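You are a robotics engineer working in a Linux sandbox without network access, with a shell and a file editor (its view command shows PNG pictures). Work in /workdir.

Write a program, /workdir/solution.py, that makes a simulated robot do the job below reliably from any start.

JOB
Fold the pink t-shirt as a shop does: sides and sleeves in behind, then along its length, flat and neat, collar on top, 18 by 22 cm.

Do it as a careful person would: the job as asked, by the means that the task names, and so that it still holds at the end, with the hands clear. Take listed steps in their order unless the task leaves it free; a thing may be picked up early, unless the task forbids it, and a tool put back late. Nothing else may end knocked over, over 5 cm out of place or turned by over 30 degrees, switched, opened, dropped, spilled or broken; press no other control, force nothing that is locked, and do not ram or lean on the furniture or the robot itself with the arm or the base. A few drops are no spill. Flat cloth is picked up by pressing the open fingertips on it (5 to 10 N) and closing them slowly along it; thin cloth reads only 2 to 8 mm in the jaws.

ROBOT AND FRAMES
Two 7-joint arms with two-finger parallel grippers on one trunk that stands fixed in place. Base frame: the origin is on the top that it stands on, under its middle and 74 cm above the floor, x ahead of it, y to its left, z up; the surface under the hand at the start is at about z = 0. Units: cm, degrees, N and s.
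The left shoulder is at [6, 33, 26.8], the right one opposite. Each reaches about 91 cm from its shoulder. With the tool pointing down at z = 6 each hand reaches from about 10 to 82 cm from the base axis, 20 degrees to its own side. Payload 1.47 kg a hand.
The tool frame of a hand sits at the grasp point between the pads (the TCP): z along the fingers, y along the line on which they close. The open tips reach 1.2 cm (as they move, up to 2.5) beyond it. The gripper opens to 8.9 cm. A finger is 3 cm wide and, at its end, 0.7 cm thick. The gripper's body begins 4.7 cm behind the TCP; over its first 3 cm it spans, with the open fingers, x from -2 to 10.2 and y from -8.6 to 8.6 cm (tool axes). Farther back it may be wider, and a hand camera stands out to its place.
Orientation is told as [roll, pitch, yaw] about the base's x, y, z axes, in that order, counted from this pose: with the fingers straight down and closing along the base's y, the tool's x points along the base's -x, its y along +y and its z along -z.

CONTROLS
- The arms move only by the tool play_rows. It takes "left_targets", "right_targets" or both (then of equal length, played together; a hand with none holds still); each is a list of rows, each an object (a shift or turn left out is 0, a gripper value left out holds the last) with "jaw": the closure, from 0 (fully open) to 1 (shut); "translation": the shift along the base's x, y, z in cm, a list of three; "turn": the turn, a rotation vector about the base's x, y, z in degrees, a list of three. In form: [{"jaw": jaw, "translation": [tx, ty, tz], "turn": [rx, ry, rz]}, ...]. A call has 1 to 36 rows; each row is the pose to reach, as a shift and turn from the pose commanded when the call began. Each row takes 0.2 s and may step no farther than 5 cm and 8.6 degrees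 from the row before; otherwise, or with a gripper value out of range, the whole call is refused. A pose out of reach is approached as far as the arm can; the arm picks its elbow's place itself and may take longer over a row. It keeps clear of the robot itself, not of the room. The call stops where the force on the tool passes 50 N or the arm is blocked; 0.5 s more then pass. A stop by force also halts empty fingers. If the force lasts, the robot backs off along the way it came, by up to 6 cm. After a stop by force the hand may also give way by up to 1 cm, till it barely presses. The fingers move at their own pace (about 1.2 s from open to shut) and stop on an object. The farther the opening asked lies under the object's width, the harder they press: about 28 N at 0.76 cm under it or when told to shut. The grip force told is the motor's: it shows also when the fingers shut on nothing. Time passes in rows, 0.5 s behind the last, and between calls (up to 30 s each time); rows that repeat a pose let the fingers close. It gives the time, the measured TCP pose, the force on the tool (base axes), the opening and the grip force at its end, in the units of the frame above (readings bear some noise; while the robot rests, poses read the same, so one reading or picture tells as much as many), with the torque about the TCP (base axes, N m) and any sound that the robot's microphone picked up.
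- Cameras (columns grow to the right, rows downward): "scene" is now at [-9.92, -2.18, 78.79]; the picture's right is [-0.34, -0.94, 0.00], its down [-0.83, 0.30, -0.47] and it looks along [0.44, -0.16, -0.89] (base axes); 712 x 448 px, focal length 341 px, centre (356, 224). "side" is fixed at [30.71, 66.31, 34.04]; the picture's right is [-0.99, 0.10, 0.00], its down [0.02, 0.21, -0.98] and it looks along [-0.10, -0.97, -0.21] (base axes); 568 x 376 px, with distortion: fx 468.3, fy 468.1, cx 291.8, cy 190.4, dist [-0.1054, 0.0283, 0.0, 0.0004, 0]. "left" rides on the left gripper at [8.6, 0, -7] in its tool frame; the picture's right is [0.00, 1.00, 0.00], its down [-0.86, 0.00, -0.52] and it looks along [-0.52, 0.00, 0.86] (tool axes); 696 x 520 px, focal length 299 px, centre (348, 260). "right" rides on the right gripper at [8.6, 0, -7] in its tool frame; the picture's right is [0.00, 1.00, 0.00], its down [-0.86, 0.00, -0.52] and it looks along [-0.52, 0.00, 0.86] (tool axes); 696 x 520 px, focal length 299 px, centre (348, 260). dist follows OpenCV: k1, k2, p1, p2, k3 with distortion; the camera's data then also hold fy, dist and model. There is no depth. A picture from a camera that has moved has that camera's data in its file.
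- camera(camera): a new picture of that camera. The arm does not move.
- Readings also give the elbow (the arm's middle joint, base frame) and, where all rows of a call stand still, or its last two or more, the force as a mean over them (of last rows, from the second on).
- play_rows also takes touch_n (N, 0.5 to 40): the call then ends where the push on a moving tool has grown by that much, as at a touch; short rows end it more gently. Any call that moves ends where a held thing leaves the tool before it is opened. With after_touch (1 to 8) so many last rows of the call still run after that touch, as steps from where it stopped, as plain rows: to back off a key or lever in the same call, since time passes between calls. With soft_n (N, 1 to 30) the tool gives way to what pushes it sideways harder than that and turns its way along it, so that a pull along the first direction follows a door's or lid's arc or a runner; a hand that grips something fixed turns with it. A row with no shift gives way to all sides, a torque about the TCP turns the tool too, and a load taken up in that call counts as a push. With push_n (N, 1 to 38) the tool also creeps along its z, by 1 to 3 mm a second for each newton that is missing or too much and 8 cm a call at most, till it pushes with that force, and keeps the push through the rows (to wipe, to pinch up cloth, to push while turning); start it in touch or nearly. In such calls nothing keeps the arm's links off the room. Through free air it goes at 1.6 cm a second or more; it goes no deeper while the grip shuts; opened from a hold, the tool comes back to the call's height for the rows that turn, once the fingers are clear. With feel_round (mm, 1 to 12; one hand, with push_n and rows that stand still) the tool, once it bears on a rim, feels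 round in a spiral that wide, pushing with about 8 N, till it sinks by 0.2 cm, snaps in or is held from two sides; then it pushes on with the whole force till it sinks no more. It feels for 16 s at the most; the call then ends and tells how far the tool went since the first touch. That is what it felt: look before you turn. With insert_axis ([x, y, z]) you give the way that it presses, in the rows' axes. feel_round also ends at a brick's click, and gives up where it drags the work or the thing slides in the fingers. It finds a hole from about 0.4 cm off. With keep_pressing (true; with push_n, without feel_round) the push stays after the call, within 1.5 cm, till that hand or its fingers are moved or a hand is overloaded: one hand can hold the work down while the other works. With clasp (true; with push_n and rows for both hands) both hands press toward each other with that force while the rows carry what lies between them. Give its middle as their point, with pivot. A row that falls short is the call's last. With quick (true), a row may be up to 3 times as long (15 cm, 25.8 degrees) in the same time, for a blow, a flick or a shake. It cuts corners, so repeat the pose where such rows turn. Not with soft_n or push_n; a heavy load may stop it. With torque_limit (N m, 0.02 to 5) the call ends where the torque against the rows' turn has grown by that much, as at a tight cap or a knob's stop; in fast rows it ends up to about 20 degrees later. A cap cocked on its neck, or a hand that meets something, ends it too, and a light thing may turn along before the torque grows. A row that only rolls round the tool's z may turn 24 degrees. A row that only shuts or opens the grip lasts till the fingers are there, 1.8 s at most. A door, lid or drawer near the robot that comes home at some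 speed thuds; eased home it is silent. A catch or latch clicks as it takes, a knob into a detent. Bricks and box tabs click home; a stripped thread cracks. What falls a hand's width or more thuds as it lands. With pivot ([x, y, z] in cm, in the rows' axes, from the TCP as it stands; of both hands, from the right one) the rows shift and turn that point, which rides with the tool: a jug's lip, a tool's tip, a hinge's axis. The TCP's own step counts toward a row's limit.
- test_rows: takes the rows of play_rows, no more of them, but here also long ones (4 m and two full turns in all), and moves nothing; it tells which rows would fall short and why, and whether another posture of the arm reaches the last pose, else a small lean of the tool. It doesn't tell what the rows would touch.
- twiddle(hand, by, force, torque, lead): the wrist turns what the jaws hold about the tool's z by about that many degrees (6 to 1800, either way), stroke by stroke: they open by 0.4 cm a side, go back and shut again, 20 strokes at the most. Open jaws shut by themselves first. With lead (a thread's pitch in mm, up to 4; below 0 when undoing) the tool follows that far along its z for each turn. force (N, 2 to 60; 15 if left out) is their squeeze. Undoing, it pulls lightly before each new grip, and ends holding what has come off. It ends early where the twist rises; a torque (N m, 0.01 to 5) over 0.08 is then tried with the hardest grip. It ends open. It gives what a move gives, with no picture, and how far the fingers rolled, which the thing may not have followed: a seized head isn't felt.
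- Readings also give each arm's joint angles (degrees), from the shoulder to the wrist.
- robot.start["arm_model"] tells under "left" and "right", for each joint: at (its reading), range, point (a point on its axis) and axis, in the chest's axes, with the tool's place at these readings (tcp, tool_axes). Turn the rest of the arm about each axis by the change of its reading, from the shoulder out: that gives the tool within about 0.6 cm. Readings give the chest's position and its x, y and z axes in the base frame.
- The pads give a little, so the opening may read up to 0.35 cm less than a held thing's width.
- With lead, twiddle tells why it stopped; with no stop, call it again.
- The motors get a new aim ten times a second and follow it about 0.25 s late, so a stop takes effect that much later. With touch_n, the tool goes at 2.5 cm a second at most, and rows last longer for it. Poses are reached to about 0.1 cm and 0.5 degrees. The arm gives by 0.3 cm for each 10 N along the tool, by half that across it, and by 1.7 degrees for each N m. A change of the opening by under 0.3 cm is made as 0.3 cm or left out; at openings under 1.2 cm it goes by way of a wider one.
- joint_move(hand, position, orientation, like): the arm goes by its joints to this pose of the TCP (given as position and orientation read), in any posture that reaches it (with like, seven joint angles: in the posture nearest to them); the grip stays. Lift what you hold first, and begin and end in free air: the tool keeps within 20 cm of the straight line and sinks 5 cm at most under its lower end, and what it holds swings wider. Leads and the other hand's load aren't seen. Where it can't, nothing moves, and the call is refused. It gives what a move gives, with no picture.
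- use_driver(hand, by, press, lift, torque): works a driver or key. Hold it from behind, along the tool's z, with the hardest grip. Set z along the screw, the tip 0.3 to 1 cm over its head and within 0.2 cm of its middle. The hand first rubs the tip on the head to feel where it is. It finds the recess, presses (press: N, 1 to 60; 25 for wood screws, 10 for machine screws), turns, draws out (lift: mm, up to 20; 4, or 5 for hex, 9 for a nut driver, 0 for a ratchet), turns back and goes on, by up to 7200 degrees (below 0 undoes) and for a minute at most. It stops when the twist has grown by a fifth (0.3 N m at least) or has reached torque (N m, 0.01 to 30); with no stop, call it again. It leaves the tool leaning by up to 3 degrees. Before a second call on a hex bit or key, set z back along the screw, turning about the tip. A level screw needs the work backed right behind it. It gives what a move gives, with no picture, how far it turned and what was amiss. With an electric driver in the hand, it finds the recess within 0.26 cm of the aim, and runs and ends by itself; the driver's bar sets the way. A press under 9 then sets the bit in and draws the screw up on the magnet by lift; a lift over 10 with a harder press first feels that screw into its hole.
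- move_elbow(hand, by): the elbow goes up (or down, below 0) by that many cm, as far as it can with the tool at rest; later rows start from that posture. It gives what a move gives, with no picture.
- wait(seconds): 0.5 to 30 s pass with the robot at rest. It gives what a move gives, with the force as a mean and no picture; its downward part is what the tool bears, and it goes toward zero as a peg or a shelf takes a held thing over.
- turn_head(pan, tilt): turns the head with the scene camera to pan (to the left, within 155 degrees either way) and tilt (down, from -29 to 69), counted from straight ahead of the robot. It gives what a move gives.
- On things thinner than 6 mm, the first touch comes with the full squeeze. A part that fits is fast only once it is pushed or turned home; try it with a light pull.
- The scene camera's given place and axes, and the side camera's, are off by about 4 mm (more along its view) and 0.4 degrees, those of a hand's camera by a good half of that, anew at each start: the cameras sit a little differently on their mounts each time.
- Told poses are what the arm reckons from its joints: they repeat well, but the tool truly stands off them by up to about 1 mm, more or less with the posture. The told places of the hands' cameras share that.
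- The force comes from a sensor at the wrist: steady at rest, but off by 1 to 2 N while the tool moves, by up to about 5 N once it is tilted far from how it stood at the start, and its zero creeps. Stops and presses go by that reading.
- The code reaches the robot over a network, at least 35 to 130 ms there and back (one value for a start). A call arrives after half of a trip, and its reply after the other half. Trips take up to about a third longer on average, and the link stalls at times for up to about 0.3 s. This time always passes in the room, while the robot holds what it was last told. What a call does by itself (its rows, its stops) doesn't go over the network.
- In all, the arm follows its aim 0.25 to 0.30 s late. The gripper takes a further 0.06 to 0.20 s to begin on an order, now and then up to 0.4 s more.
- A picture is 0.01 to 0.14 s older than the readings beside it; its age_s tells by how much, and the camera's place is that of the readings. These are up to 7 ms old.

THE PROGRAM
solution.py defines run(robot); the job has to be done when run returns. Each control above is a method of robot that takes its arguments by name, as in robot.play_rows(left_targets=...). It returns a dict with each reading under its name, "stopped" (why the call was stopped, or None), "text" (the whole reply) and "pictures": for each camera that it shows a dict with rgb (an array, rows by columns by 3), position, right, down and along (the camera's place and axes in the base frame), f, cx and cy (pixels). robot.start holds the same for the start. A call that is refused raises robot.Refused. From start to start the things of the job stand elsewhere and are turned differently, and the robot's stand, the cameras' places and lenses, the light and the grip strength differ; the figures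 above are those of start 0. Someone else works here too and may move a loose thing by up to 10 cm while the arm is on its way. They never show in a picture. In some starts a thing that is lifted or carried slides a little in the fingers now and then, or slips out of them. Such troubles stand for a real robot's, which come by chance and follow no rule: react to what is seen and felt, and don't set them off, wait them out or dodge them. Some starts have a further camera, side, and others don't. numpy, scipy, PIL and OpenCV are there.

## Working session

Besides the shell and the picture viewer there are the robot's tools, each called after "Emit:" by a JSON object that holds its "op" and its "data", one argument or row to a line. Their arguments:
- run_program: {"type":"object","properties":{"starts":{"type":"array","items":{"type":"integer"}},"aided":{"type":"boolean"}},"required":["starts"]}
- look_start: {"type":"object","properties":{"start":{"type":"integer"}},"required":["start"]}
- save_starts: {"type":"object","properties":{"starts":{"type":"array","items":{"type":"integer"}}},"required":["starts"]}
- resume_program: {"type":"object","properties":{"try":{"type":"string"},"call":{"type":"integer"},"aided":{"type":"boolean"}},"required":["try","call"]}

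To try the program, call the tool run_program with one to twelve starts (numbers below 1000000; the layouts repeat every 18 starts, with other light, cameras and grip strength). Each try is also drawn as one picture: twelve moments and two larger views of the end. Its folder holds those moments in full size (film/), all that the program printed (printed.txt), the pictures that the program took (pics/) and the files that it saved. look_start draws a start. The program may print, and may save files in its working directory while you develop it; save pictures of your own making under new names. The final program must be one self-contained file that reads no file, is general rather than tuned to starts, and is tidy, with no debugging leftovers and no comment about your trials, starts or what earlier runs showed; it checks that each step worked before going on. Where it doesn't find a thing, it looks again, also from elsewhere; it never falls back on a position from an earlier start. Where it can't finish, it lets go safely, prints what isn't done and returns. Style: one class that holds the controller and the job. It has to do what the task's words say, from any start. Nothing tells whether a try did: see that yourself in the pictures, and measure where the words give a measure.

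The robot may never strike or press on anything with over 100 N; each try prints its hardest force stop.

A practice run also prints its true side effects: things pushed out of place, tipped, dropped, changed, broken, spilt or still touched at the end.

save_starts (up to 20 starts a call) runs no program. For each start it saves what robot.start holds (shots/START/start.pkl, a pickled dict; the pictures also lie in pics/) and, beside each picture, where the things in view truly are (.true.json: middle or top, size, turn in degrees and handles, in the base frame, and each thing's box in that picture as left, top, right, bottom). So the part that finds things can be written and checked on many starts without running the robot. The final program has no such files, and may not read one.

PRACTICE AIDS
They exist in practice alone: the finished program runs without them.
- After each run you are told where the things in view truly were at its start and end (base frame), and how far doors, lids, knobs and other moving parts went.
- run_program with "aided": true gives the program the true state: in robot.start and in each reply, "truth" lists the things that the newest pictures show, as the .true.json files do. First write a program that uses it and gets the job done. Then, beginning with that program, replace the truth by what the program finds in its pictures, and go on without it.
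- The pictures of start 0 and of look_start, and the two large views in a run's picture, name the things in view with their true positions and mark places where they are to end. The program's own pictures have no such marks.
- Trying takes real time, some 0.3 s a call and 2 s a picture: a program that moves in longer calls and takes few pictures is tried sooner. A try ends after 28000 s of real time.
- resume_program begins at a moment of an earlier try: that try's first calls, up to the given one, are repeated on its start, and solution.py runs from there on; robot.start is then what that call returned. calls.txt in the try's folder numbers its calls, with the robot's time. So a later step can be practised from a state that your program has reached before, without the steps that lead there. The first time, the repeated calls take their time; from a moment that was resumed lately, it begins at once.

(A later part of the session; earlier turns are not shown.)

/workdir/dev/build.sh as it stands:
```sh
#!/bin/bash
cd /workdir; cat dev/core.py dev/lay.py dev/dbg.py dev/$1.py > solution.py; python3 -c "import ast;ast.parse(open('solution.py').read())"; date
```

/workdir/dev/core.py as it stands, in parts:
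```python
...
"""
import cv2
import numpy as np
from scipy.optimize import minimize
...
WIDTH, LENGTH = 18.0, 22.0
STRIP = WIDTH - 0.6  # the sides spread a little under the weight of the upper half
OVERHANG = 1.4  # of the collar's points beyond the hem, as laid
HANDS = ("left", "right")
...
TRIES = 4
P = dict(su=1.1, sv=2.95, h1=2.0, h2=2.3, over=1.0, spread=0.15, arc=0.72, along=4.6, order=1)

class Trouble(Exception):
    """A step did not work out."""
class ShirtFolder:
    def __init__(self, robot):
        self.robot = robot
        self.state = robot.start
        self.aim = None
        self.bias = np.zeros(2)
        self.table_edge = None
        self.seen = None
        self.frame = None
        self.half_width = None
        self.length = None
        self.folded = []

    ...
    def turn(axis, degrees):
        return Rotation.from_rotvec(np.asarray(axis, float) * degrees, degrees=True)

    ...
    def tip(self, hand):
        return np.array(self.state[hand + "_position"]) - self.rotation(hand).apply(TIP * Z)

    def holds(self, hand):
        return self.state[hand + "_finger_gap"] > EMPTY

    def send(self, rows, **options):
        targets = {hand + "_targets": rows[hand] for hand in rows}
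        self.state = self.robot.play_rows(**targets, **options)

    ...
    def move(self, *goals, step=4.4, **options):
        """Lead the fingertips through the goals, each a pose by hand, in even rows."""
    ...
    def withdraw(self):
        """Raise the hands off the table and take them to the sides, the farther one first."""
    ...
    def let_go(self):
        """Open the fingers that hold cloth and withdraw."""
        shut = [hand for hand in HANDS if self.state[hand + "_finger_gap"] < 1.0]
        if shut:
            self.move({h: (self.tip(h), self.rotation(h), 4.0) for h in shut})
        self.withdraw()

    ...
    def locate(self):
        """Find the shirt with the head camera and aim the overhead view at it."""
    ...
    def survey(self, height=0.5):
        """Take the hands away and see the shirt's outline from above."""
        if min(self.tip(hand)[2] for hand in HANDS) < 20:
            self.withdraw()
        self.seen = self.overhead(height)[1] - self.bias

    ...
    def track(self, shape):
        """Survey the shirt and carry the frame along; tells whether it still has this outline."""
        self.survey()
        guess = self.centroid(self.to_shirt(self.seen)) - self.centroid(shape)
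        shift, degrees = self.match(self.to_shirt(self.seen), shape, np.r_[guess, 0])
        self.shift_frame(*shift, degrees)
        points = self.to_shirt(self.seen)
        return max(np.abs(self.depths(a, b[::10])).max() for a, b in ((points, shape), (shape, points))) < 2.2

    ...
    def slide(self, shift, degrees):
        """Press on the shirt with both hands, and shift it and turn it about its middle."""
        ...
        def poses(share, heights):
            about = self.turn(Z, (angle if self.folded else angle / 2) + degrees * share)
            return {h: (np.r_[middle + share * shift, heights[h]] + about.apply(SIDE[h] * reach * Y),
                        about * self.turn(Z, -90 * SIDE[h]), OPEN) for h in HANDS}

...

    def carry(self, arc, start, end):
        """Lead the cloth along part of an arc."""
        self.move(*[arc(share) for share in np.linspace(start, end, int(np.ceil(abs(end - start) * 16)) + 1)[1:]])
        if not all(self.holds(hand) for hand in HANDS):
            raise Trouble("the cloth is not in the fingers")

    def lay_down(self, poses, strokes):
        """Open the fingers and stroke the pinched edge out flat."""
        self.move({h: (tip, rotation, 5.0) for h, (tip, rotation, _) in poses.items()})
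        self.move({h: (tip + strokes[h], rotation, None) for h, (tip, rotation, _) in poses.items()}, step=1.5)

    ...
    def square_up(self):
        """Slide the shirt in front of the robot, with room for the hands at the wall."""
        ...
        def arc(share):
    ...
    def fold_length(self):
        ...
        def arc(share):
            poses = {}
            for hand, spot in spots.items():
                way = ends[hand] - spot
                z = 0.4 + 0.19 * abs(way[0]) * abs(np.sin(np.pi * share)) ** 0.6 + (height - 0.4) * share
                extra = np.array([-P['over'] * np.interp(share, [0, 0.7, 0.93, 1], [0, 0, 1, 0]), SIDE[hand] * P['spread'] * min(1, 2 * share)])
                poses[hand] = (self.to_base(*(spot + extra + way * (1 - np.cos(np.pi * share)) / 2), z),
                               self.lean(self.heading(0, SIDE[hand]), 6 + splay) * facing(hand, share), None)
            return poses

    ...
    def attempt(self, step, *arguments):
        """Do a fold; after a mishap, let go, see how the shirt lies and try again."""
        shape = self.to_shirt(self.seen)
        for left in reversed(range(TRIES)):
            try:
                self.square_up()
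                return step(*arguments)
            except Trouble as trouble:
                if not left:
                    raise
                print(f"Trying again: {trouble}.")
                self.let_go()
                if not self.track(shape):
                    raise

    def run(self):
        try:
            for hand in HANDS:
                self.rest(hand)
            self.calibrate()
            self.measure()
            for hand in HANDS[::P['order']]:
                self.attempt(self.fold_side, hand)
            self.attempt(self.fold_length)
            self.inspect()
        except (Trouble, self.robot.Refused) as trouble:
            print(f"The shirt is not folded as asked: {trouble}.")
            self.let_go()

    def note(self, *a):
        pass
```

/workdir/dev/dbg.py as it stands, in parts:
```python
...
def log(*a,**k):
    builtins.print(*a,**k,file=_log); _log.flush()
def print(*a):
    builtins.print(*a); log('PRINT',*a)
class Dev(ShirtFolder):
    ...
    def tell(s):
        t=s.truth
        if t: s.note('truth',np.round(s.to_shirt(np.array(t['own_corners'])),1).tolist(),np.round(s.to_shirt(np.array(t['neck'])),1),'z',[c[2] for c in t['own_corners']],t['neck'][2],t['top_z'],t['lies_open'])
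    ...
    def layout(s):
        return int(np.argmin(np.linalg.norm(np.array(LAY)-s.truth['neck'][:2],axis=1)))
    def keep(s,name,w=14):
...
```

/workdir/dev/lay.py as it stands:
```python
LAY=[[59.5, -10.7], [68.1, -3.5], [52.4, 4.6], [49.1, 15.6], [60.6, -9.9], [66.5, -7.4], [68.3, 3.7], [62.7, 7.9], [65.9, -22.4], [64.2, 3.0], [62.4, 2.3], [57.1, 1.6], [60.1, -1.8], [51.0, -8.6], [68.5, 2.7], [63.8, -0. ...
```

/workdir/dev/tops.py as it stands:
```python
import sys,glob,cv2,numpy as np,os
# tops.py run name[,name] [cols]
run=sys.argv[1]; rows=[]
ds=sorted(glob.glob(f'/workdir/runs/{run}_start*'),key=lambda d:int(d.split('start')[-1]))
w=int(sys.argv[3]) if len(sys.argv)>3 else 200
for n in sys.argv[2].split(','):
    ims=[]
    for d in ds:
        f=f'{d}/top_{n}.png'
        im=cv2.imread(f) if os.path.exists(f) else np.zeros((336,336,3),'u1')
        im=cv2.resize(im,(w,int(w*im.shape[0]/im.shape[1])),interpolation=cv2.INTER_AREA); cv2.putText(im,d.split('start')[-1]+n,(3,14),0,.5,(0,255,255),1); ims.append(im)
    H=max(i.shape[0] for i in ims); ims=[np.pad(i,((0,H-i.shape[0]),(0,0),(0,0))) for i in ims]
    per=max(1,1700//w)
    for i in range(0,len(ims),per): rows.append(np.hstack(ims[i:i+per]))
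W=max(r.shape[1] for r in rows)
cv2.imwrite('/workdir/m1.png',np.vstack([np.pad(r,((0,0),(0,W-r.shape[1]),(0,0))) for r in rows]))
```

View /workdir/m1.png

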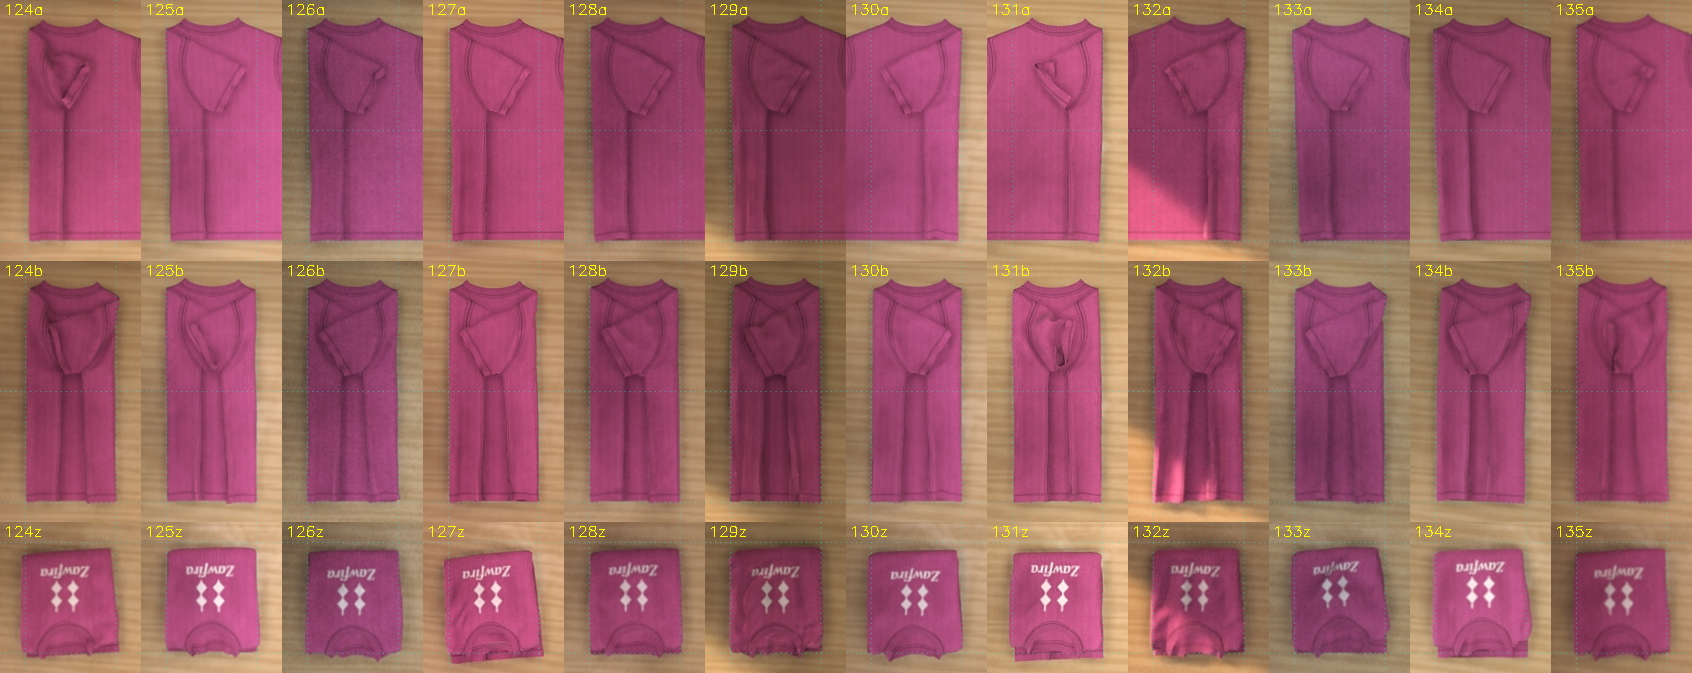

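```bash
cd /workdir; python3 - <<'E'
s=open('dev/core.py').read()
s=s.replace("arc=0.72, along=4.6, order=1)","arc=0.68, along=3.5, order=1, back=0.5, larc=0.21)")
s=s.replace("z = 0.4 + 0.19 * abs(way[0])","z = 0.4 + P['larc'] * abs(way[0])")
s=s.replace("STRIP = WIDTH - 0.6","STRIP = WIDTH - 0.7")
old=s[s.index("    def carry(self, arc, start, end):"):s.index("    def lay_down(")]
new='''    def follow(self, arc, start, end):
        """Lead the hands along part of an arc, an empty one above it; gives how far they came before a slip."""
        shares = np.linspace(start, end, int(np.ceil(abs(end - start) * 16)) + 1)
        held = {hand: self.holds(hand) for hand in arc(0)}
        goals = [{h: (tip + (0 if held[h] else 4) * Z, rotation, None) for h, (tip, rotation, _) in arc(share).items()}
                 for share in shares]
        try:
            self.move(*goals[1:] or goals)
        except Trouble:
            if all(self.holds(hand) == held[hand] for hand in held):
                raise
        return shares[np.argmin([sum(np.linalg.norm(goal[h][0] - self.tip(h)) for h in held) for goal in goals])]

    def carry(self, arc, start, end):
        """Carry the cloth along part of an arc. After a slip before the top, the other hand takes it back."""
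        share = self.follow(arc, start, end)
        holding = [hand for hand in arc(0) if self.holds(hand)]
        if len(holding) == len(arc(0)):
            return
        if holding and share > P['back']:
            self.follow(arc, share, end)
            return
        if holding:
            self.follow(arc, share, 0.02)
            way = arc(0)[holding[0]][0][:2] - arc(1)[holding[0]][0][:2]
            self.lay_down({h: arc(0.02)[h] for h in holding}, {holding[0]: np.r_[5 * way / np.linalg.norm(way), 0]})
        raise Trouble("the cloth is not in the fingers")

'''
s=s.replace(old,new)
open('dev/core.py','w').write(s)
E
cat > dev/e13.py <<'E'
class Slip(Dev):
    inj=None; stage=0
    def pinch(s,*a):
        s.stage+=1; super().pinch(*a)
    def follow(s,arc,a,b):
        if s.inj and s.inj[0]==s.stage and a<s.inj[2]<=b:
            _,h,at=s.inj; s.inj=None
            super().follow(arc,a,at)
            s.send({h:[{'jaw':.7}]*3}); s.send({h:[{'jaw':1}]*2}); s.note('slipped',h,at,s.state[h+'_finger_gap'])
            return at
        return super().follow(arc,a,b)
    def attempt(s,step,*a):
        s.square_up()
        try: step(*a)
        except Trouble as t: print(t); s.let_go()
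        if not s.inj:
            s.survey(); s.keep('s',28); s.tell(); raise Trouble('end')
def run(robot):
    s=Slip(robot); k=(s.layout()-10)%18
    a=[(1,'left',.16,1),(1,'left',.4,1),(1,'left',.4,0),(1,'left',.7,0),(1,'right',.02,1),(1,'right',.4,1),(1,'right',.4,0),(1,'right',.7,1),(3,'left',.02,1),(3,'left',.35,1),(3,'left',.65,1),(3,'left',.65,0)][k]
    s.inj=a[:3]; P['back']=a[3]; log('  *',a); s.run()
E
dev/build.sh e13
```

```text
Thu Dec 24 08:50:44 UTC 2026
```

Emit:
{"op": "run_program", "data": {
  "starts": [136,137,138,139,140,141,142,143,144,145,146,147],
  "aided": true
}}

```text
start 136: the program ran to its end; ended at 76 s after 48 calls; force stops 0; side effects: none; picture: runs/021_start136/film.png
truly, at the start (base frame, cm): pink t-shirt middle [42.1, 2.0, 0.2], its own corners (two of the hem, then the upper outer ends) [[19.2, -14.9, 0.2], [18.8, 18.4, 0.2], [53.3, 27.4, 0.3], [53.8, -23.0, 0.2]], the middle of its top edge [62.4, 2.3, 0.2], 100% lying open
truly, at the end (base frame, cm): pink t-shirt middle [42.9, 1.3, 0.2], its own corners (two of the hem, then the upper outer ends) [[19.7, -14.9, 0.2], [20.1, 17.2, 0.2], [53.8, 26.1, 0.3], [54.3, -23.8, 0.2]], the middle of its top edge [63.1, 1.5, 0.2], 100% lying open
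the cloth is not in the fingers
The shirt is not folded as asked: end.

start 137: the program ran to its end; ended at 81 s after 49 calls; force stops 0; side effects: none; picture: runs/021_start137/film.png
truly, at the start (base frame, cm): pink t-shirt middle [37.1, -1.7, 0.2], its own corners (two of the hem, then the upper outer ends) [[16.9, -21.9, 0.2], [11.6, 11.0, 0.2], [44.4, 25.1, 0.3], [52.5, -24.7, 0.3]], the middle of its top edge [57.1, 1.6, 0.2], 100% lying open
truly, at the end (base frame, cm): pink t-shirt middle [37.2, 1.2, 0.3], its own corners (two of the hem, then the upper outer ends) [[14.2, -15.2, 0.2], [14.4, 16.4, 0.4], [48.2, 24.4, 1.1], [49.0, -23.7, 0.2]], the middle of its top edge [57.3, 1.7, 0.2], 100% lying open
the cloth is not in the fingers
The shirt is not folded as asked: end.

start 138: the program ran to its end; ended at 84 s after 52 calls; force stops 0; side effects: none; picture: runs/021_start138/film.png
truly, at the start (base frame, cm): pink t-shirt middle [40.2, 2.2, 0.2], its own corners (two of the hem, then the upper outer ends) [[14.3, -9.7, 0.2], [20.7, 23.0, 0.2], [56.4, 24.7, 0.3], [46.6, -24.8, 0.3]], the middle of its top edge [60.1, -1.8, 0.2], 100% lying open
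truly, at the end (base frame, cm): pink t-shirt middle [42.5, 0.6, 0.4], its own corners (two of the hem, then the upper outer ends) [[19.5, -14.9, 0.2], [19.8, 8.8, 2.1], [51.9, 23.1, 1.2], [54.1, -23.8, 0.2]], the middle of its top edge [62.8, 1.5, 0.2], 93% lying open
the left side is not folded straight
The shirt is not folded as asked: end.

start 139: the program ran to its end; ended at 82 s after 51 calls; force stops 0; side effects: none; picture: runs/021_start139/film.png
truly, at the start (base frame, cm): pink t-shirt middle [30.8, -6.7, 0.2], its own corners (two of the hem, then the upper outer ends) [[6.2, -21.0, 0.2], [9.4, 12.1, 0.2], [44.7, 17.4, 0.3], [39.8, -32.9, 0.3]], the middle of its top edge [51.0, -8.6, 0.2], 100% lying open
truly, at the end (base frame, cm): pink t-shirt middle [42.4, -1.6, 0.5], its own corners (two of the hem, then the upper outer ends) [[19.3, -15.6, 0.2], [20.0, 3.8, 1.8], [55.7, 5.9, 1.8], [53.6, -24.3, 0.2]], the middle of its top edge [62.6, 0.9, 0.2], 81% lying open
The shirt is not folded as asked: end.

start 140: the program ran to its end; ended at 79 s after 50 calls; force stops 0; side effects: none; picture: runs/021_start140/film.png
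truly, at the start (base frame, cm): pink t-shirt middle [48.2, 1.8, 0.2], its own corners (two of the hem, then the upper outer ends) [[25.8, -15.8, 0.2], [24.4, 17.4, 0.2], [58.6, 27.5, 0.3], [60.7, -22.8, 0.2]], the middle of its top edge [68.5, 2.7, 0.2], 100% lying open
truly, at the end (base frame, cm): pink t-shirt middle [43.2, -1.9, 0.4], its own corners (two of the hem, then the upper outer ends) [[20.0, -14.9, 0.2], [20.8, 3.5, 1.5], [54.4, -4.6, 1.0], [54.6, -23.9, 0.2]], the middle of its top edge [63.4, 1.4, 0.2], 78% lying open
The shirt is not folded as asked: end.

start 141: the program ran to its end; ended at 77 s after 49 calls; force stops 0; side effects: none; picture: runs/021_start141/film.png
truly, at the start (base frame, cm): pink t-shirt middle [44.6, -7.1, 0.2], its own corners (two of the hem, then the upper outer ends) [[28.0, -30.3, 0.2], [17.3, 1.2, 0.2], [47.4, 20.5, 0.3], [63.5, -27.3, 0.3]], the middle of its top edge [63.8, -0.6, 0.2], 100% lying open
truly, at the end (base frame, cm): pink t-shirt middle [43.0, 1.1, 0.2], its own corners (two of the hem, then the upper outer ends) [[19.7, -15.3, 0.2], [20.4, 16.1, 0.2], [54.3, 25.8, 0.2], [54.3, -24.2, 0.2]], the middle of its top edge [63.1, 1.1, 0.2], 100% lying open
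the cloth is not in the fingers
The shirt is not folded as asked: end.

start 142: the program ran to its end; ended at 83 s after 52 calls; force stops 0; side effects: none; picture: runs/021_start142/film.png
truly, at the start (base frame, cm): pink t-shirt middle [39.2, -3.8, 0.2], its own corners (two of the hem, then the upper outer ends) [[18.3, -23.2, 0.2], [14.1, 9.8, 0.2], [47.4, 22.7, 0.3], [53.8, -27.4, 0.3]], the middle of its top edge [59.3, -1.3, 0.2], 100% lying open
truly, at the end (base frame, cm): pink t-shirt middle [42.7, -1.6, 0.5], its own corners (two of the hem, then the upper outer ends) [[19.2, -15.3, 0.2], [24.0, 16.8, 0.5], [55.5, -1.7, 1.7], [53.8, -24.0, 0.2]], the middle of its top edge [62.5, 1.2, 0.2], 82% lying open
the left side is not folded straight
The shirt is not folded as asked: end.

start 143: the program ran to its end; ended at 79 s after 49 calls; force stops 0; side effects: none; picture: runs/021_start143/film.png
truly, at the start (base frame, cm): pink t-shirt middle [47.9, -4.6, 0.2], its own corners (two of the hem, then the upper outer ends) [[22.6, -17.7, 0.2], [27.4, 15.2, 0.2], [62.9, 18.7, 0.3], [55.6, -31.2, 0.3]], the middle of its top edge [68.0, -7.5, 0.2], 100% lying open
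truly, at the end (base frame, cm): pink t-shirt middle [44.4, 2.9, 0.3], its own corners (two of the hem, then the upper outer ends) [[21.7, -14.1, 0.2], [25.7, 5.1, 1.6], [54.4, 27.9, 0.2], [56.5, -21.6, 0.2]], the middle of its top edge [64.4, 3.9, 0.2], 98% lying open
the cloth is not in the fingers
The shirt is not folded as asked: end.

start 144: the program ran to its end; ended at 155 s after 97 calls; force stops 0; side effects: none; picture: runs/021_start144/film.png
truly, at the start (base frame, cm): pink t-shirt middle [39.4, -8.0, 0.2], its own corners (two of the hem, then the upper outer ends) [[14.2, -21.4, 0.2], [18.7, 11.6, 0.2], [54.2, 15.5, 0.3], [47.4, -34.5, 0.3]], the middle of its top edge [59.5, -10.7, 0.2], 100% lying open
truly, at the end (base frame, cm): pink t-shirt middle [29.5, 0.5, 1.2], its own corners (two of the hem, then the upper outer ends) [[18.9, -2.6, 1.8], [19.4, 2.7, 1.8], [26.0, -4.9, 1.6], [27.6, 4.3, 0.9]], the middle of its top edge [19.1, 0.3, 1.1], 26% lying open
The shirt is not folded as asked: end.

start 145: the program ran to its end; ended at 146 s after 87 calls; force stops 0; side effects: none; picture: runs/021_start145/film.png
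truly, at the start (base frame, cm): pink t-shirt middle [47.9, -2.0, 0.2], its own corners (two of the hem, then the upper outer ends) [[23.6, -17.0, 0.2], [26.0, 16.2, 0.2], [61.2, 22.3, 0.3], [57.6, -28.0, 0.3]], the middle of its top edge [68.1, -3.5, 0.2], 100% lying open
truly, at the end (base frame, cm): pink t-shirt middle [43.4, 0.5, 0.7], its own corners (two of the hem, then the upper outer ends) [[20.6, -2.6, 1.8], [21.1, 3.0, 1.6], [55.7, -3.9, 1.9], [54.8, 5.9, 1.8]], the middle of its top edge [62.7, -0.2, 0.2], 50% lying open
the cloth is not in the fingers
The shirt is not folded as asked: end.

start 146: the program ran to its end; ended at 140 s after 84 calls; force stops 0; side effects: none; picture: runs/021_start146/film.png
truly, at the start (base frame, cm): pink t-shirt middle [33.1, -1.6, 0.2], its own corners (two of the hem, then the upper outer ends) [[16.1, -24.5, 0.2], [6.0, 7.2, 0.2], [36.4, 25.9, 0.3], [51.7, -22.2, 0.3]], the middle of its top edge [52.4, 4.6, 0.2], 100% lying open
truly, at the end (base frame, cm): pink t-shirt middle [35.7, -0.7, 1.3], its own corners (two of the hem, then the upper outer ends) [[14.6, -1.6, 1.6], [14.9, 3.1, 1.8], [47.8, -3.9, 2.2], [39.4, -2.7, 3.1]], the middle of its top edge [50.1, -4.6, 3.7], 39% lying open
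the cloth is not in the fingers
The shirt is not folded as asked: a hand fell short (out of reach).

start 147: the program ran to its end; ended at 162 s after 99 calls; force stops 0; side effects: none; picture: runs/021_start147/film.png
truly, at the start (base frame, cm): pink t-shirt middle [30.7, 7.2, 0.2], its own corners (two of the hem, then the upper outer ends) [[16.6, -17.6, 0.2], [2.7, 12.6, 0.2], [30.5, 34.9, 0.3], [51.6, -11.0, 0.2]], the middle of its top edge [49.1, 15.6, 0.2], 100% lying open
truly, at the end (base frame, cm): pink t-shirt middle [23.8, -0.2, 1.2], its own corners (two of the hem, then the upper outer ends) [[10.6, 2.5, 1.6], [12.2, 6.1, 1.6], [20.8, -5.7, 1.6], [25.9, 4.6, 0.9]], the middle of its top edge [15.9, 2.3, 0.9], 28% lying open
The shirt is not folded as asked: end.
```

```bash
cd /workdir; grep -H -E "slipped|>>" runs/021*/log.txt | cut -c1-200; python3 dev/tops.py 021 s 283
```

```text
runs/021_start136/log.txt:  * slipped left 0.16 0.0
runs/021_start137/log.txt:  * slipped left 0.4 0.0
runs/021_start138/log.txt:  * slipped left 0.4 0.0
runs/021_start139/log.txt:  * slipped left 0.7 0.0
runs/021_start140/log.txt:  * slipped right 0.02 0.4
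runs/021_start141/log.txt:  * slipped right 0.4 0.0
runs/021_start142/log.txt:  * slipped right 0.4 0.0
runs/021_start143/log.txt:  * slipped right 0.7 0.0
runs/021_start144/log.txt:  * slipped left 0.02 0.33
runs/021_start145/log.txt:  * slipped left 0.35 0.0
runs/021_start146/log.txt:  * slipped left 0.65 0.0
runs/021_start147/log.txt:  * slipped left 0.65 0.0
```

View /workdir/m1.png

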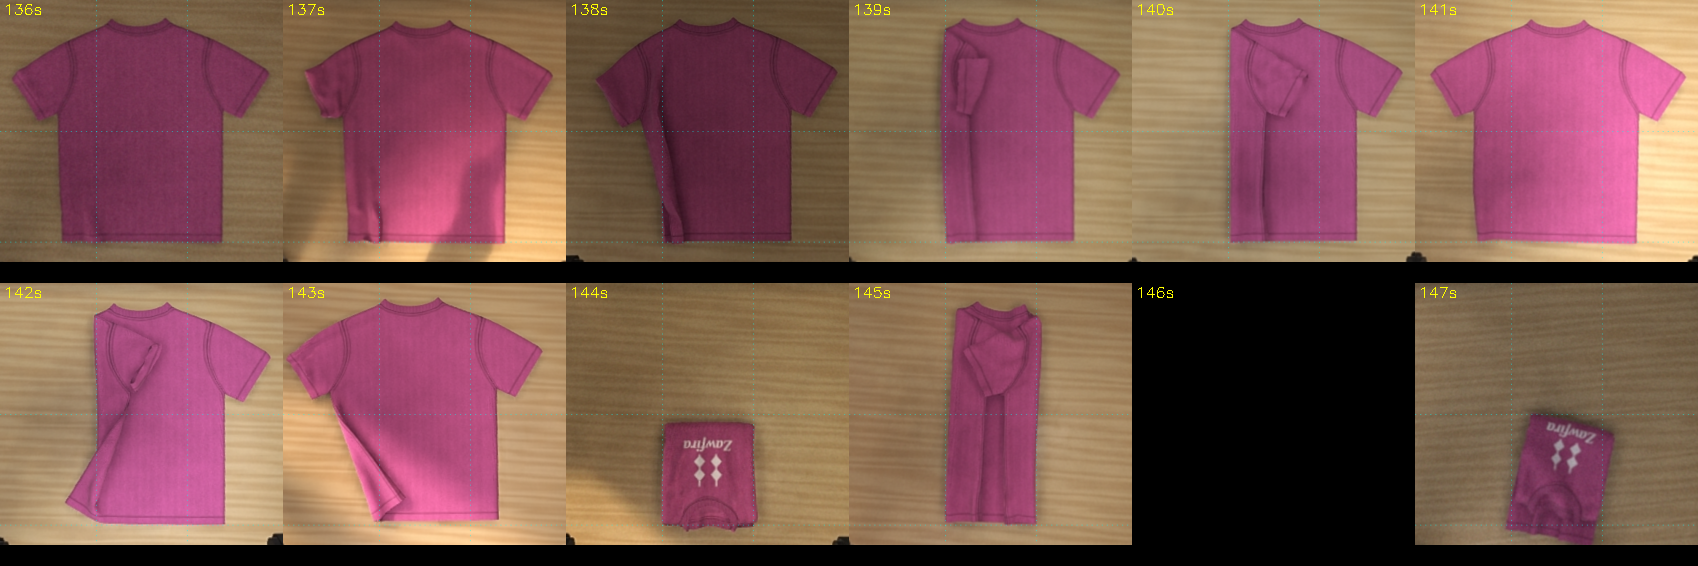

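```bash
cd /workdir; tail -16 runs/021_start146/log.txt | cut -c1-260; grep -E "PRINT|hem|spots|reach" runs/021_start147/log.txt runs/021_start139/log.txt| cut -c1-200
```

```text
[pinch] t=116.5  | l [55.3  6.4  0.4] Fz 7.8 gap 0.35 e 22 j [35, 34, -10, 105, 18, 44, 140] | r [55.2 -5.1  0.3] Fz 7.2 gap 0.45 e -20 j [41, 36, -15, 103, 21, 45, 137]
[follow] t=117.5  | l [53.8  6.7  4.1] Fz -0.2 gap 0.32 e 24 j [35, 25, -9, 114, 17, 39, 134] | r [53.4 -5.1  4. ] Fz -0.5 gap 0.38 e -22 j [42, 26, -14, 112, 20, 41, 130]
[follow] t=120.1  | l [26.8  6.5  9.3] Fz -0.1 gap 0.32 e 36 j [46, -20, 4, 159, 10, 36, 122] | r [27.3 -5.4  9. ] Fz 0.0 gap 0.38 e -36 j [52, -17, -2, 157, 8, 35, 122]
[follow] t=121.7  | l [26.9  6.5  9.3] Fz -0.1 gap 2.62 e 36 j [46, -20, 4, 159, 10, 36, 122]
[follow] t=123.1  | l [26.9  6.5  9.3] Fz -0.1 gap 0.0 e 36 j [46, -20, 4, 159, 10, 36, 122]
  * slipped left 0.65 0.0
[follow] t=126.1  | l [55.   6.5  6.1] Fz 0.0 gap 0.0 e 24 j [35, 24, -10, 111, 16, 42, 139] | r [54.7 -5.   1.9] Fz -0.1 gap 0.38 e -21 j [42, 30, -15, 110, 23, 39, 134]
[lay_down] t=127.5  | r [54.7 -5.1  2.1] Fz -0.1 gap 5.04 e -21 j [41, 30, -14, 110, 23, 39, 133]
[lay_down] t=128.9  | r [58.9 -4.9  1.7] Fz 6.6 gap 4.83 e -20 j [40, 36, -15, 102, 23, 40, 135]
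PRINT the cloth is not in the fingers
[let_go] t=130.5  | l [54.9  6.5  6.1] Fz -0.2 gap 3.99 e 24 j [35, 24, -10, 111, 16, 42, 140]
[withdraw] t=131.7  | l [54.9  7.5 11. ] Fz -0.3 gap 3.99 e 25 j [35, 19, -11, 110, 14, 49, 141] | r [58.5 -5.8  9.8] Fz -11.2 gap 4.58 e -23 j [39, 29, -17, 98, 20, 54, 136]
PRINT The shirt is not folded as asked: a hand fell short (out of reach).
[withdraw] t=132.7  | r [58.5 -6.4 11.2] Fz -9.1 gap 4.58 e -23 j [39, 27, -17, 98, 19, 56, 136]
[travel] t=136.2  | r [ 34. -34.  25.] Fz -0.1 gap 5.04 e -33 j [-2, -40, 0, 144, 0, 76, -2]
[travel] t=139.8  | l [34. 34. 25.] Fz 0.1 gap 3.99 e 33 j [-2, -40, 0, 144, 0, 76, -2]
runs/021_start147/log.txt:  * reach 8.21 8.69
runs/021_start147/log.txt:  * reach 8.51 8.83
runs/021_start147/log.txt:  * spots [41.4  5.2] [40.9 -6.1] -0.43 2.86
runs/021_start147/log.txt:  * hem [-0.9  1.3] [ 2.2 16.7]
runs/021_start147/log.txt:PRINT The shirt is not folded as asked: end.
runs/021_start139/log.txt:  * reach 8.83 10.06
runs/021_start139/log.txt:PRINT The shirt is not folded as asked: end.
```

```bash
cd /workdir; python3 - <<'E'
s=open('dev/core.py').read()
old=s[s.index("    def carry(self, arc, start, end):"):s.index("    def lay_down(")]
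new='''    def carry(self, arc, start, end):
        """Carry the cloth along part of an arc. After a slip the other hand goes on if it is over the top, else back."""
        share = self.follow(arc, start, end)
        holding = [hand for hand in HANDS if self.holds(hand)]
        if len(holding) == 2:
            return
        if holding and share > 0.5:
            self.follow(arc, share, end)
            return
        for hand in holding:
            self.follow(arc, share, 0.04)
            tip, rotation, _ = arc(0.04)[hand]
            outward = np.clip(tip - arc(1)[hand][0], -4.5, 4.5) * Y
            self.lay_down({hand: (tip + outward / 3, rotation, None)}, {hand: outward})
        raise Trouble("the cloth is not in the fingers")

'''
s=s.replace(old,new)
s=s.replace("held = {hand: self.holds(hand) for hand in arc(0)}","held = {hand: self.holds(hand) for hand in HANDS}")
s=s.replace("""        self.move({h: (tip, rotation, 5.0) for h, (tip, rotation, _) in poses.items()})
""","""        self.move({h: (tip, rotation, 5.0) for h, (tip, rotation, _) in poses.items()})
""")
s=s.replace("""            self.lay_down({hand: (tip + outward / 3, rotation, None)}, {hand: outward})
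""","""            poses = {hand: (tip + outward / 3, rotation, None)}
            self.move(poses)
            self.lay_down(poses, {hand: outward})
""")
s=s.replace("(shape, points))) < 2.2","(shape, points))) < 3.5")
s=s.replace("about = self.turn(Z, (angle if self.folded else angle / 2) + degrees * share)","about = self.turn(Z, (angle if self.folded else -degrees / 2) + degrees * share)")
s=s.replace("""            except Trouble as trouble:
                if not left:
                    raise
                print(f"Trying again: {trouble}.")
                self.let_go()
                if not self.track(shape):
                    raise
""","""            except self.mishaps as trouble:
                if not left:
                    raise
                self.let_go()
                self.locate()
                if not self.track(shape):
                    raise
                print(f"Trying again: {trouble}.")
""")
s=s.replace("""        except (Trouble, self.robot.Refused) as trouble:
            print(f"The shirt is not folded as asked: {trouble}.")
            self.let_go()
""","""        except self.mishaps as trouble:
            print(f"The shirt is not folded as asked: {trouble}.")
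            with suppress(*self.mishaps):
                self.let_go()
""")
s=s.replace("        self.state = robot.start\n","        self.mishaps = (Trouble, robot.Refused)\n        self.state = robot.start\n")
s=s.replace("import cv2\n","from contextlib import suppress\n\nimport cv2\n",1)
open('dev/core.py','w').write(s)
E
cat > dev/e13.py <<'E'
class Slip(Dev):
    inj=None; stage=0; mv=None
    def pinch(s,*a):
        s.stage+=1; super().pinch(*a)
    def approach(s,*a):
        if s.mv and s.mv[0]==(len(s.folded)+1 if _insp.stack()[1].function=='pinch' else 0):
            _,sh,deg=s.mv; s.mv=None; fr=s.frame
            s.slide(np.array(sh,float),deg); s.withdraw(); s.frame=fr; s.note('displaced')
        super().approach(*a)
    def follow(s,arc,a,b):
        if s.inj and s.inj[0]==s.stage and a<s.inj[2]<=b:
            _,h,at=s.inj; s.inj=None
            super().follow(arc,a,at)
            s.send({h:[{'jaw':.6}]*3}); s.send({h:[{'jaw':.6,'translation':[0,0,2.5]}]*2}); s.send({h:[{'jaw':1}]*2}); s.note('slipped',h,at,s.state[h+'_finger_gap'])
            return at
        return super().follow(arc,a,b)
def run(robot):
    s=Slip(robot); k=(s.layout()-4)%18
    a=[(1,'left',.4),(1,'right',.03),(2,'right',.03),(2,'left',.4),(3,'left',.02),(3,'right',.35),(2,'right',.55),(3,'right',.55),(1,(-3,9),15),(2,(-4,-8),-15),(3,(3,9),15),(3,(-7,-7),-10)][k]
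    if k<8: s.inj=a
    else: s.mv=a
    log('  *',a); s.run()
E
dev/build.sh e13
```

```text
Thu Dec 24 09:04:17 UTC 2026
```

Emit:
{"op": "run_program", "data": {
  "starts": [148,149,150,151,152,153,154,155,156,157,158,159],
  "aided": true
}}

```text
start 148: the program ran to its end; ended at 197 s after 123 calls; force stops 0; side effects: none; picture: runs/022_start148/film.png
truly, at the start (base frame, cm): pink t-shirt middle [40.7, -6.0, 0.2], its own corners (two of the hem, then the upper outer ends) [[14.8, -17.9, 0.2], [21.1, 14.7, 0.2], [56.8, 16.6, 0.3], [47.2, -33.0, 0.3]], the middle of its top edge [60.6, -9.9, 0.2], 100% lying open
truly, at the end (base frame, cm): pink t-shirt middle [29.6, 2.1, 1.2], its own corners (two of the hem, then the upper outer ends) [[19.1, -0.7, 2.4], [18.5, 3.7, 1.7], [27.9, -3.4, 1.6], [31.6, 2.9, 1.6]], the middle of its top edge [19.7, 2.6, 1.7], 26% lying open
Trying again: the cloth is not in the fingers.
The packet measures 18.8 by 21.2 cm and fills 94% of that.

start 149: the program ran to its end; ended at 186 s after 122 calls; force stops 0; side effects: none; picture: runs/022_start149/film.png
truly, at the start (base frame, cm): pink t-shirt middle [47.1, -1.7, 0.2], its own corners (two of the hem, then the upper outer ends) [[20.2, -11.1, 0.2], [29.6, 20.9, 0.2], [65.3, 19.3, 0.3], [50.9, -29.1, 0.3]], the middle of its top edge [66.5, -7.4, 0.2], 100% lying open
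truly, at the end (base frame, cm): pink t-shirt middle [29.3, 1.8, 1.3], its own corners (two of the hem, then the upper outer ends) [[19.1, -2.2, 2.6], [18.9, 2.0, 1.7], [26.9, -4.0, 2.1], [31.8, 4.1, 1.5]], the middle of its top edge [19.5, -0.1, 2.2], 26% lying open
Trying again: the cloth is not in the fingers.
The packet measures 18.9 by 21.8 cm and fills 92% of that.

start 150: the program ran to its end; ended at 186 s after 122 calls; force stops 0; side effects: none; picture: runs/022_start150/film.png
truly, at the start (base frame, cm): pink t-shirt middle [48.2, 0.9, 0.2], its own corners (two of the hem, then the upper outer ends) [[27.6, -18.8, 0.2], [23.0, 14.2, 0.2], [56.1, 27.5, 0.3], [63.0, -22.5, 0.3]], the middle of its top edge [68.3, 3.7, 0.2], 100% lying open
truly, at the end (base frame, cm): pink t-shirt middle [30.6, 0.6, 1.2], its own corners (two of the hem, then the upper outer ends) [[20.4, -0.9, 1.6], [20.4, 2.5, 1.5], [27.1, -4.8, 1.6], [28.9, 5.0, 0.9]], the middle of its top edge [20.0, 1.1, 1.5], 26% lying open
Trying again: the cloth is not in the fingers.
The packet measures 18.6 by 21.6 cm and fills 94% of that.

start 151: the program ran to its end; ended at 193 s after 123 calls; force stops 0; side effects: none; picture: runs/022_start151/film.png
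truly, at the start (base frame, cm): pink t-shirt middle [43.1, 2.9, 0.2], its own corners (two of the hem, then the upper outer ends) [[24.8, -19.0, 0.2], [16.5, 13.2, 0.2], [47.9, 30.1, 0.3], [60.5, -18.7, 0.3]], the middle of its top edge [62.7, 7.9, 0.2], 100% lying open
truly, at the end (base frame, cm): pink t-shirt middle [30.6, -0.4, 1.2], its own corners (two of the hem, then the upper outer ends) [[19.5, -5.6, 1.2], [20.4, -1.2, 1.3], [28.8, -6.3, 1.4], [29.1, 3.2, 0.9]], the middle of its top edge [20.6, -1.0, 1.6], 27% lying open
Trying again: the cloth is not in the fingers.
The packet measures 19.2 by 21.9 cm and fills 93% of that.

start 152: the program ran to its end; ended at 118 s after 70 calls; force stops 0; side effects: none; picture: runs/022_start152/film.png
truly, at the start (base frame, cm): pink t-shirt middle [46.9, -15.5, 0.2], its own corners (two of the hem, then the upper outer ends) [[19.4, -23.3, 0.2], [30.8, 8.0, 0.2], [66.3, 4.3, 0.3], [49.0, -43.1, 0.4]], the middle of its top edge [65.9, -22.4, 0.2], 100% lying open
truly, at the end (base frame, cm): pink t-shirt middle [42.1, 2.9, 0.8], its own corners (two of the hem, then the upper outer ends) [[20.0, -1.8, 1.9], [20.4, 3.0, 1.7], [54.5, 2.6, 0.6], [52.6, 9.5, 2.8]], the middle of its top edge [61.7, 4.7, 0.2], 50% lying open
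The shirt is not folded as asked: the right side is not folded straight.

start 153: the program ran to its end; ended at 190 s after 123 calls; force stops 0; side effects: none; picture: runs/022_start153/film.png
truly, at the start (base frame, cm): pink t-shirt middle [44.4, -1.5, 0.2], its own corners (two of the hem, then the upper outer ends) [[25.5, -22.8, 0.2], [18.1, 9.7, 0.2], [50.1, 25.7, 0.3], [61.1, -23.6, 0.3]], the middle of its top edge [64.2, 3.0, 0.2], 100% lying open
truly, at the end (base frame, cm): pink t-shirt middle [30.1, 0.5, 1.2], its own corners (two of the hem, then the upper outer ends) [[20.2, -3.5, 1.1], [20.6, 2.9, 1.6], [27.0, -5.8, 1.5], [31.0, 2.2, 0.7]], the middle of its top edge [19.2, 0.5, 0.6], 26% lying open
Trying again: the cloth is not in the fingers.
The packet measures 18.6 by 21.7 cm and fills 92% of that.

start 154: the program ran to its end; ended at 193 s after 115 calls; force stops 0; side effects: none; picture: runs/022_start154/film.png
truly, at the start (base frame, cm): pink t-shirt middle [42.1, 2.0, 0.2], its own corners (two of the hem, then the upper outer ends) [[19.2, -14.9, 0.2], [18.8, 18.4, 0.2], [53.3, 27.4, 0.3], [53.8, -23.0, 0.2]], the middle of its top edge [62.4, 2.3, 0.2], 100% lying open
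truly, at the end (base frame, cm): pink t-shirt middle [30.9, 0.5, 1.1], its own corners (two of the hem, then the upper outer ends) [[20.5, -4.3, 1.5], [20.1, 3.8, 1.6], [30.4, -3.3, 0.5], [33.0, -4.9, 0.5]], the middle of its top edge [20.3, 3.2, 1.3], 32% lying open
The packet measures 22.5 by 25.1 cm and fills 84% of that.
The shirt is not folded as asked: the packet is not neat.

start 155: the program ran to its end; ended at 159 s after 101 calls; force stops 0; side effects: none; picture: runs/022_start155/film.png
truly, at the start (base frame, cm): pink t-shirt middle [37.1, -1.7, 0.2], its own corners (two of the hem, then the upper outer ends) [[16.9, -21.9, 0.2], [11.6, 11.0, 0.2], [44.4, 25.1, 0.3], [52.5, -24.7, 0.3]], the middle of its top edge [57.1, 1.6, 0.2], 100% lying open
truly, at the end (base frame, cm): pink t-shirt middle [22.7, 3.7, 1.3], its own corners (two of the hem, then the upper outer ends) [[12.0, -5.7, 1.7], [9.9, -2.2, 1.8], [26.4, -0.6, 1.8], [23.8, 9.9, 0.9]], the middle of its top edge [16.1, -1.0, 1.7], 28% lying open
The packet measures 18.1 by 24.0 cm and fills 95% of that.

start 156: the program ran to its end; ended at 218 s after 135 calls; force stops 0; side effects: none; picture: runs/022_start156/film.png
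truly, at the start (base frame, cm): pink t-shirt middle [40.2, 2.2, 0.2], its own corners (two of the hem, then the upper outer ends) [[14.3, -9.7, 0.2], [20.7, 23.0, 0.2], [56.4, 24.7, 0.3], [46.6, -24.8, 0.3]], the middle of its top edge [60.1, -1.8, 0.2], 100% lying open
truly, at the end (base frame, cm): pink t-shirt middle [29.8, 0.8, 1.2], its own corners (two of the hem, then the upper outer ends) [[20.0, -0.2, 1.7], [20.2, 3.4, 1.4], [27.5, -6.1, 1.7], [29.5, 2.9, 1.6]], the middle of its top edge [19.1, 1.4, 0.7], 26% lying open
Trying again: the shirt has been moved.
The packet measures 18.6 by 21.6 cm and fills 92% of that.

start 157: the program ran to its end; ended at 215 s after 135 calls; force stops 0; side effects: none; picture: runs/022_start157/film.png
truly, at the start (base frame, cm): pink t-shirt middle [30.8, -6.7, 0.2], its own corners (two of the hem, then the upper outer ends) [[6.2, -21.0, 0.2], [9.4, 12.1, 0.2], [44.7, 17.4, 0.3], [39.8, -32.9, 0.3]], the middle of its top edge [51.0, -8.6, 0.2], 100% lying open
truly, at the end (base frame, cm): pink t-shirt middle [29.8, 0.2, 1.2], its own corners (two of the hem, then the upper outer ends) [[19.3, -3.4, 1.2], [19.8, 2.5, 1.3], [26.6, -5.6, 2.0], [30.9, 1.6, 1.5]], the middle of its top edge [19.5, 0.4, 0.7], 26% lying open
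Trying again: the shirt has been moved.
The packet measures 18.6 by 21.0 cm and fills 93% of that.

start 158: the program ran to its end; ended at 224 s after 135 calls; force stops 0; side effects: none; picture: runs/022_start158/film.png
truly, at the start (base frame, cm): pink t-shirt middle [48.2, 1.8, 0.2], its own corners (two of the hem, then the upper outer ends) [[25.8, -15.8, 0.2], [24.4, 17.4, 0.2], [58.6, 27.5, 0.3], [60.7, -22.8, 0.2]], the middle of its top edge [68.5, 2.7, 0.2], 100% lying open
truly, at the end (base frame, cm): pink t-shirt middle [31.1, 1.1, 1.2], its own corners (two of the hem, then the upper outer ends) [[20.6, -1.9, 1.6], [21.5, 3.4, 1.7], [27.6, -4.6, 2.0], [33.2, 2.3, 0.5]], the middle of its top edge [20.7, 1.7, 1.3], 25% lying open
Trying again: the shirt has been moved.
The packet measures 18.6 by 21.8 cm and fills 91% of that.

start 159: the program ran to its end; ended at 227 s after 135 calls; force stops 0; side effects: none; picture: runs/022_start159/film.png
truly, at the start (base frame, cm): pink t-shirt middle [44.6, -7.1, 0.2], its own corners (two of the hem, then the upper outer ends) [[28.0, -30.3, 0.2], [17.3, 1.2, 0.2], [47.4, 20.5, 0.3], [63.5, -27.3, 0.3]], the middle of its top edge [63.8, -0.6, 0.2], 100% lying open
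truly, at the end (base frame, cm): pink t-shirt middle [30.6, 0.6, 1.2], its own corners (two of the hem, then the upper outer ends) [[19.9, -3.1, 1.1], [20.9, 3.2, 1.6], [27.1, -5.1, 1.5], [29.8, 4.6, 0.9]], the middle of its top edge [20.1, 0.8, 0.8], 26% lying open
Trying again: the shirt has been moved.
The packet measures 18.8 by 21.7 cm and fills 92% of that.
```

```bash
cd /workdir; for d in runs/022*; do echo $d $(head -1 $d/log.txt) $(grep -E "slipped|>>|track|reach" $d/log.txt | cut -c4-60); done; python3 dev/tops.py 022 t2,b,z 141
```

```text
runs/022_start148 dev m0.png m1.png ma.png pics runs shots solution.py start0 (1, 'left', 0.4) track True 0.38 [19.8 1.1] -0.45 slipped left 0.4 0.0 track True 2.6 [19.6 1.6] -0.99 reach 8.35 8.63 reach 8.5 8.99
runs/022_start149 dev m0.png m1.png ma.png pics runs shots solution.py start0 (1, 'right', 0.03) track True 0.8 [20. 1.1] -0.32 slipped right 0.03 0.0 track True 0.81 [20.2 1.9] 0.03 reach 8.66 9.32 reach 8.64 8.84
runs/022_start150 dev m0.png m1.png ma.png pics runs shots solution.py start0 (2, 'right', 0.03) track True 0.7 [20.1 0.9] 0.1 reach 8.2 8.69 slipped right 0.03 0.0 track True 0.59 [20. 0.9] 0.23 reach 8.62 8.84
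runs/022_start151 dev m0.png m1.png ma.png pics runs shots solution.py start0 (2, 'left', 0.4) track True 0.8 [20. 0.7] 0.76 reach 7.04 8.9 slipped left 0.4 0.0 track True 1.37 [20.2 0.4] -0.52 reach 8.58 9.88
runs/022_start152 dev m0.png m1.png ma.png pics runs shots solution.py start0 (3, 'left', 0.02) track True 0.54 [20. 0.9] 0.0 reach 8.28 8.76 reach 5.54 8.86 track False 10.16 [18.1 7.8] 5.98
runs/022_start153 dev m0.png m1.png ma.png pics runs shots solution.py start0 (3, 'right', 0.35) track True 0.5 [20. 0.7] 0.52 reach 8.13 8.69 reach 8.25 9.02 slipped right 0.35 0.0 track True 2.79 [20.1 0.6] 1.04
runs/022_start154 dev m0.png m1.png ma.png pics runs shots solution.py start0 (2, 'right', 0.55) track True 0.59 [19.7 1. ] 0.36 reach 8.2 8.75 slipped right 0.55 0.0 reach 7.29 11.39 track True 0.85 [20. 1.] -0.26
runs/022_start155 dev m0.png m1.png ma.png pics runs shots solution.py start0 (3, 'right', 0.55) track True 0.46 [14.1 0.8] 0.53 reach 8.46 8.89 reach 8.58 8.97 slipped right 0.55 0.0
runs/022_start156 dev m0.png m1.png ma.png pics runs shots solution.py start0 (1, (-3, 9), 15) track True 0.68 [19.3 1.3] -0.79 track True 0.55 [17.1 4.4] 14.13 track True 0.35 [19.5 0.9] 0.47 reach 8.09 8.56 reach 8.58 8.75
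runs/022_start157 dev m0.png m1.png ma.png pics runs shots solution.py start0 (2, (-4, -8), -15) track True 0.5 [19.2 1.1] -0.58 reach 7.93 8.73 track True 0.48 [16.5 -0.2] -16.51 track True 0.29 [19.1 1.4] -0.97 reach 8.48 8.92
runs/022_start158 dev m0.png m1.png ma.png pics runs shots solution.py start0 (3, (3, 9), 15) track True 0.53 [20.1 1. ] 0.14 reach 8.12 8.82 reach 8.57 9.03 track True 0.29 [23.6 4.1] 15.02 track True 0.45 [20.2 1.3] 0.01
runs/022_start159 dev m0.png m1.png ma.png pics runs shots solution.py start0 (3, (-7, -7), -10) track True 0.44 [20. 0.7] 0.49 reach 8.15 8.87 reach 8.57 9.03 track True 0.89 [13. -2.4] -8.55 track True 0.47 [19.7 0.7] 0.36
```

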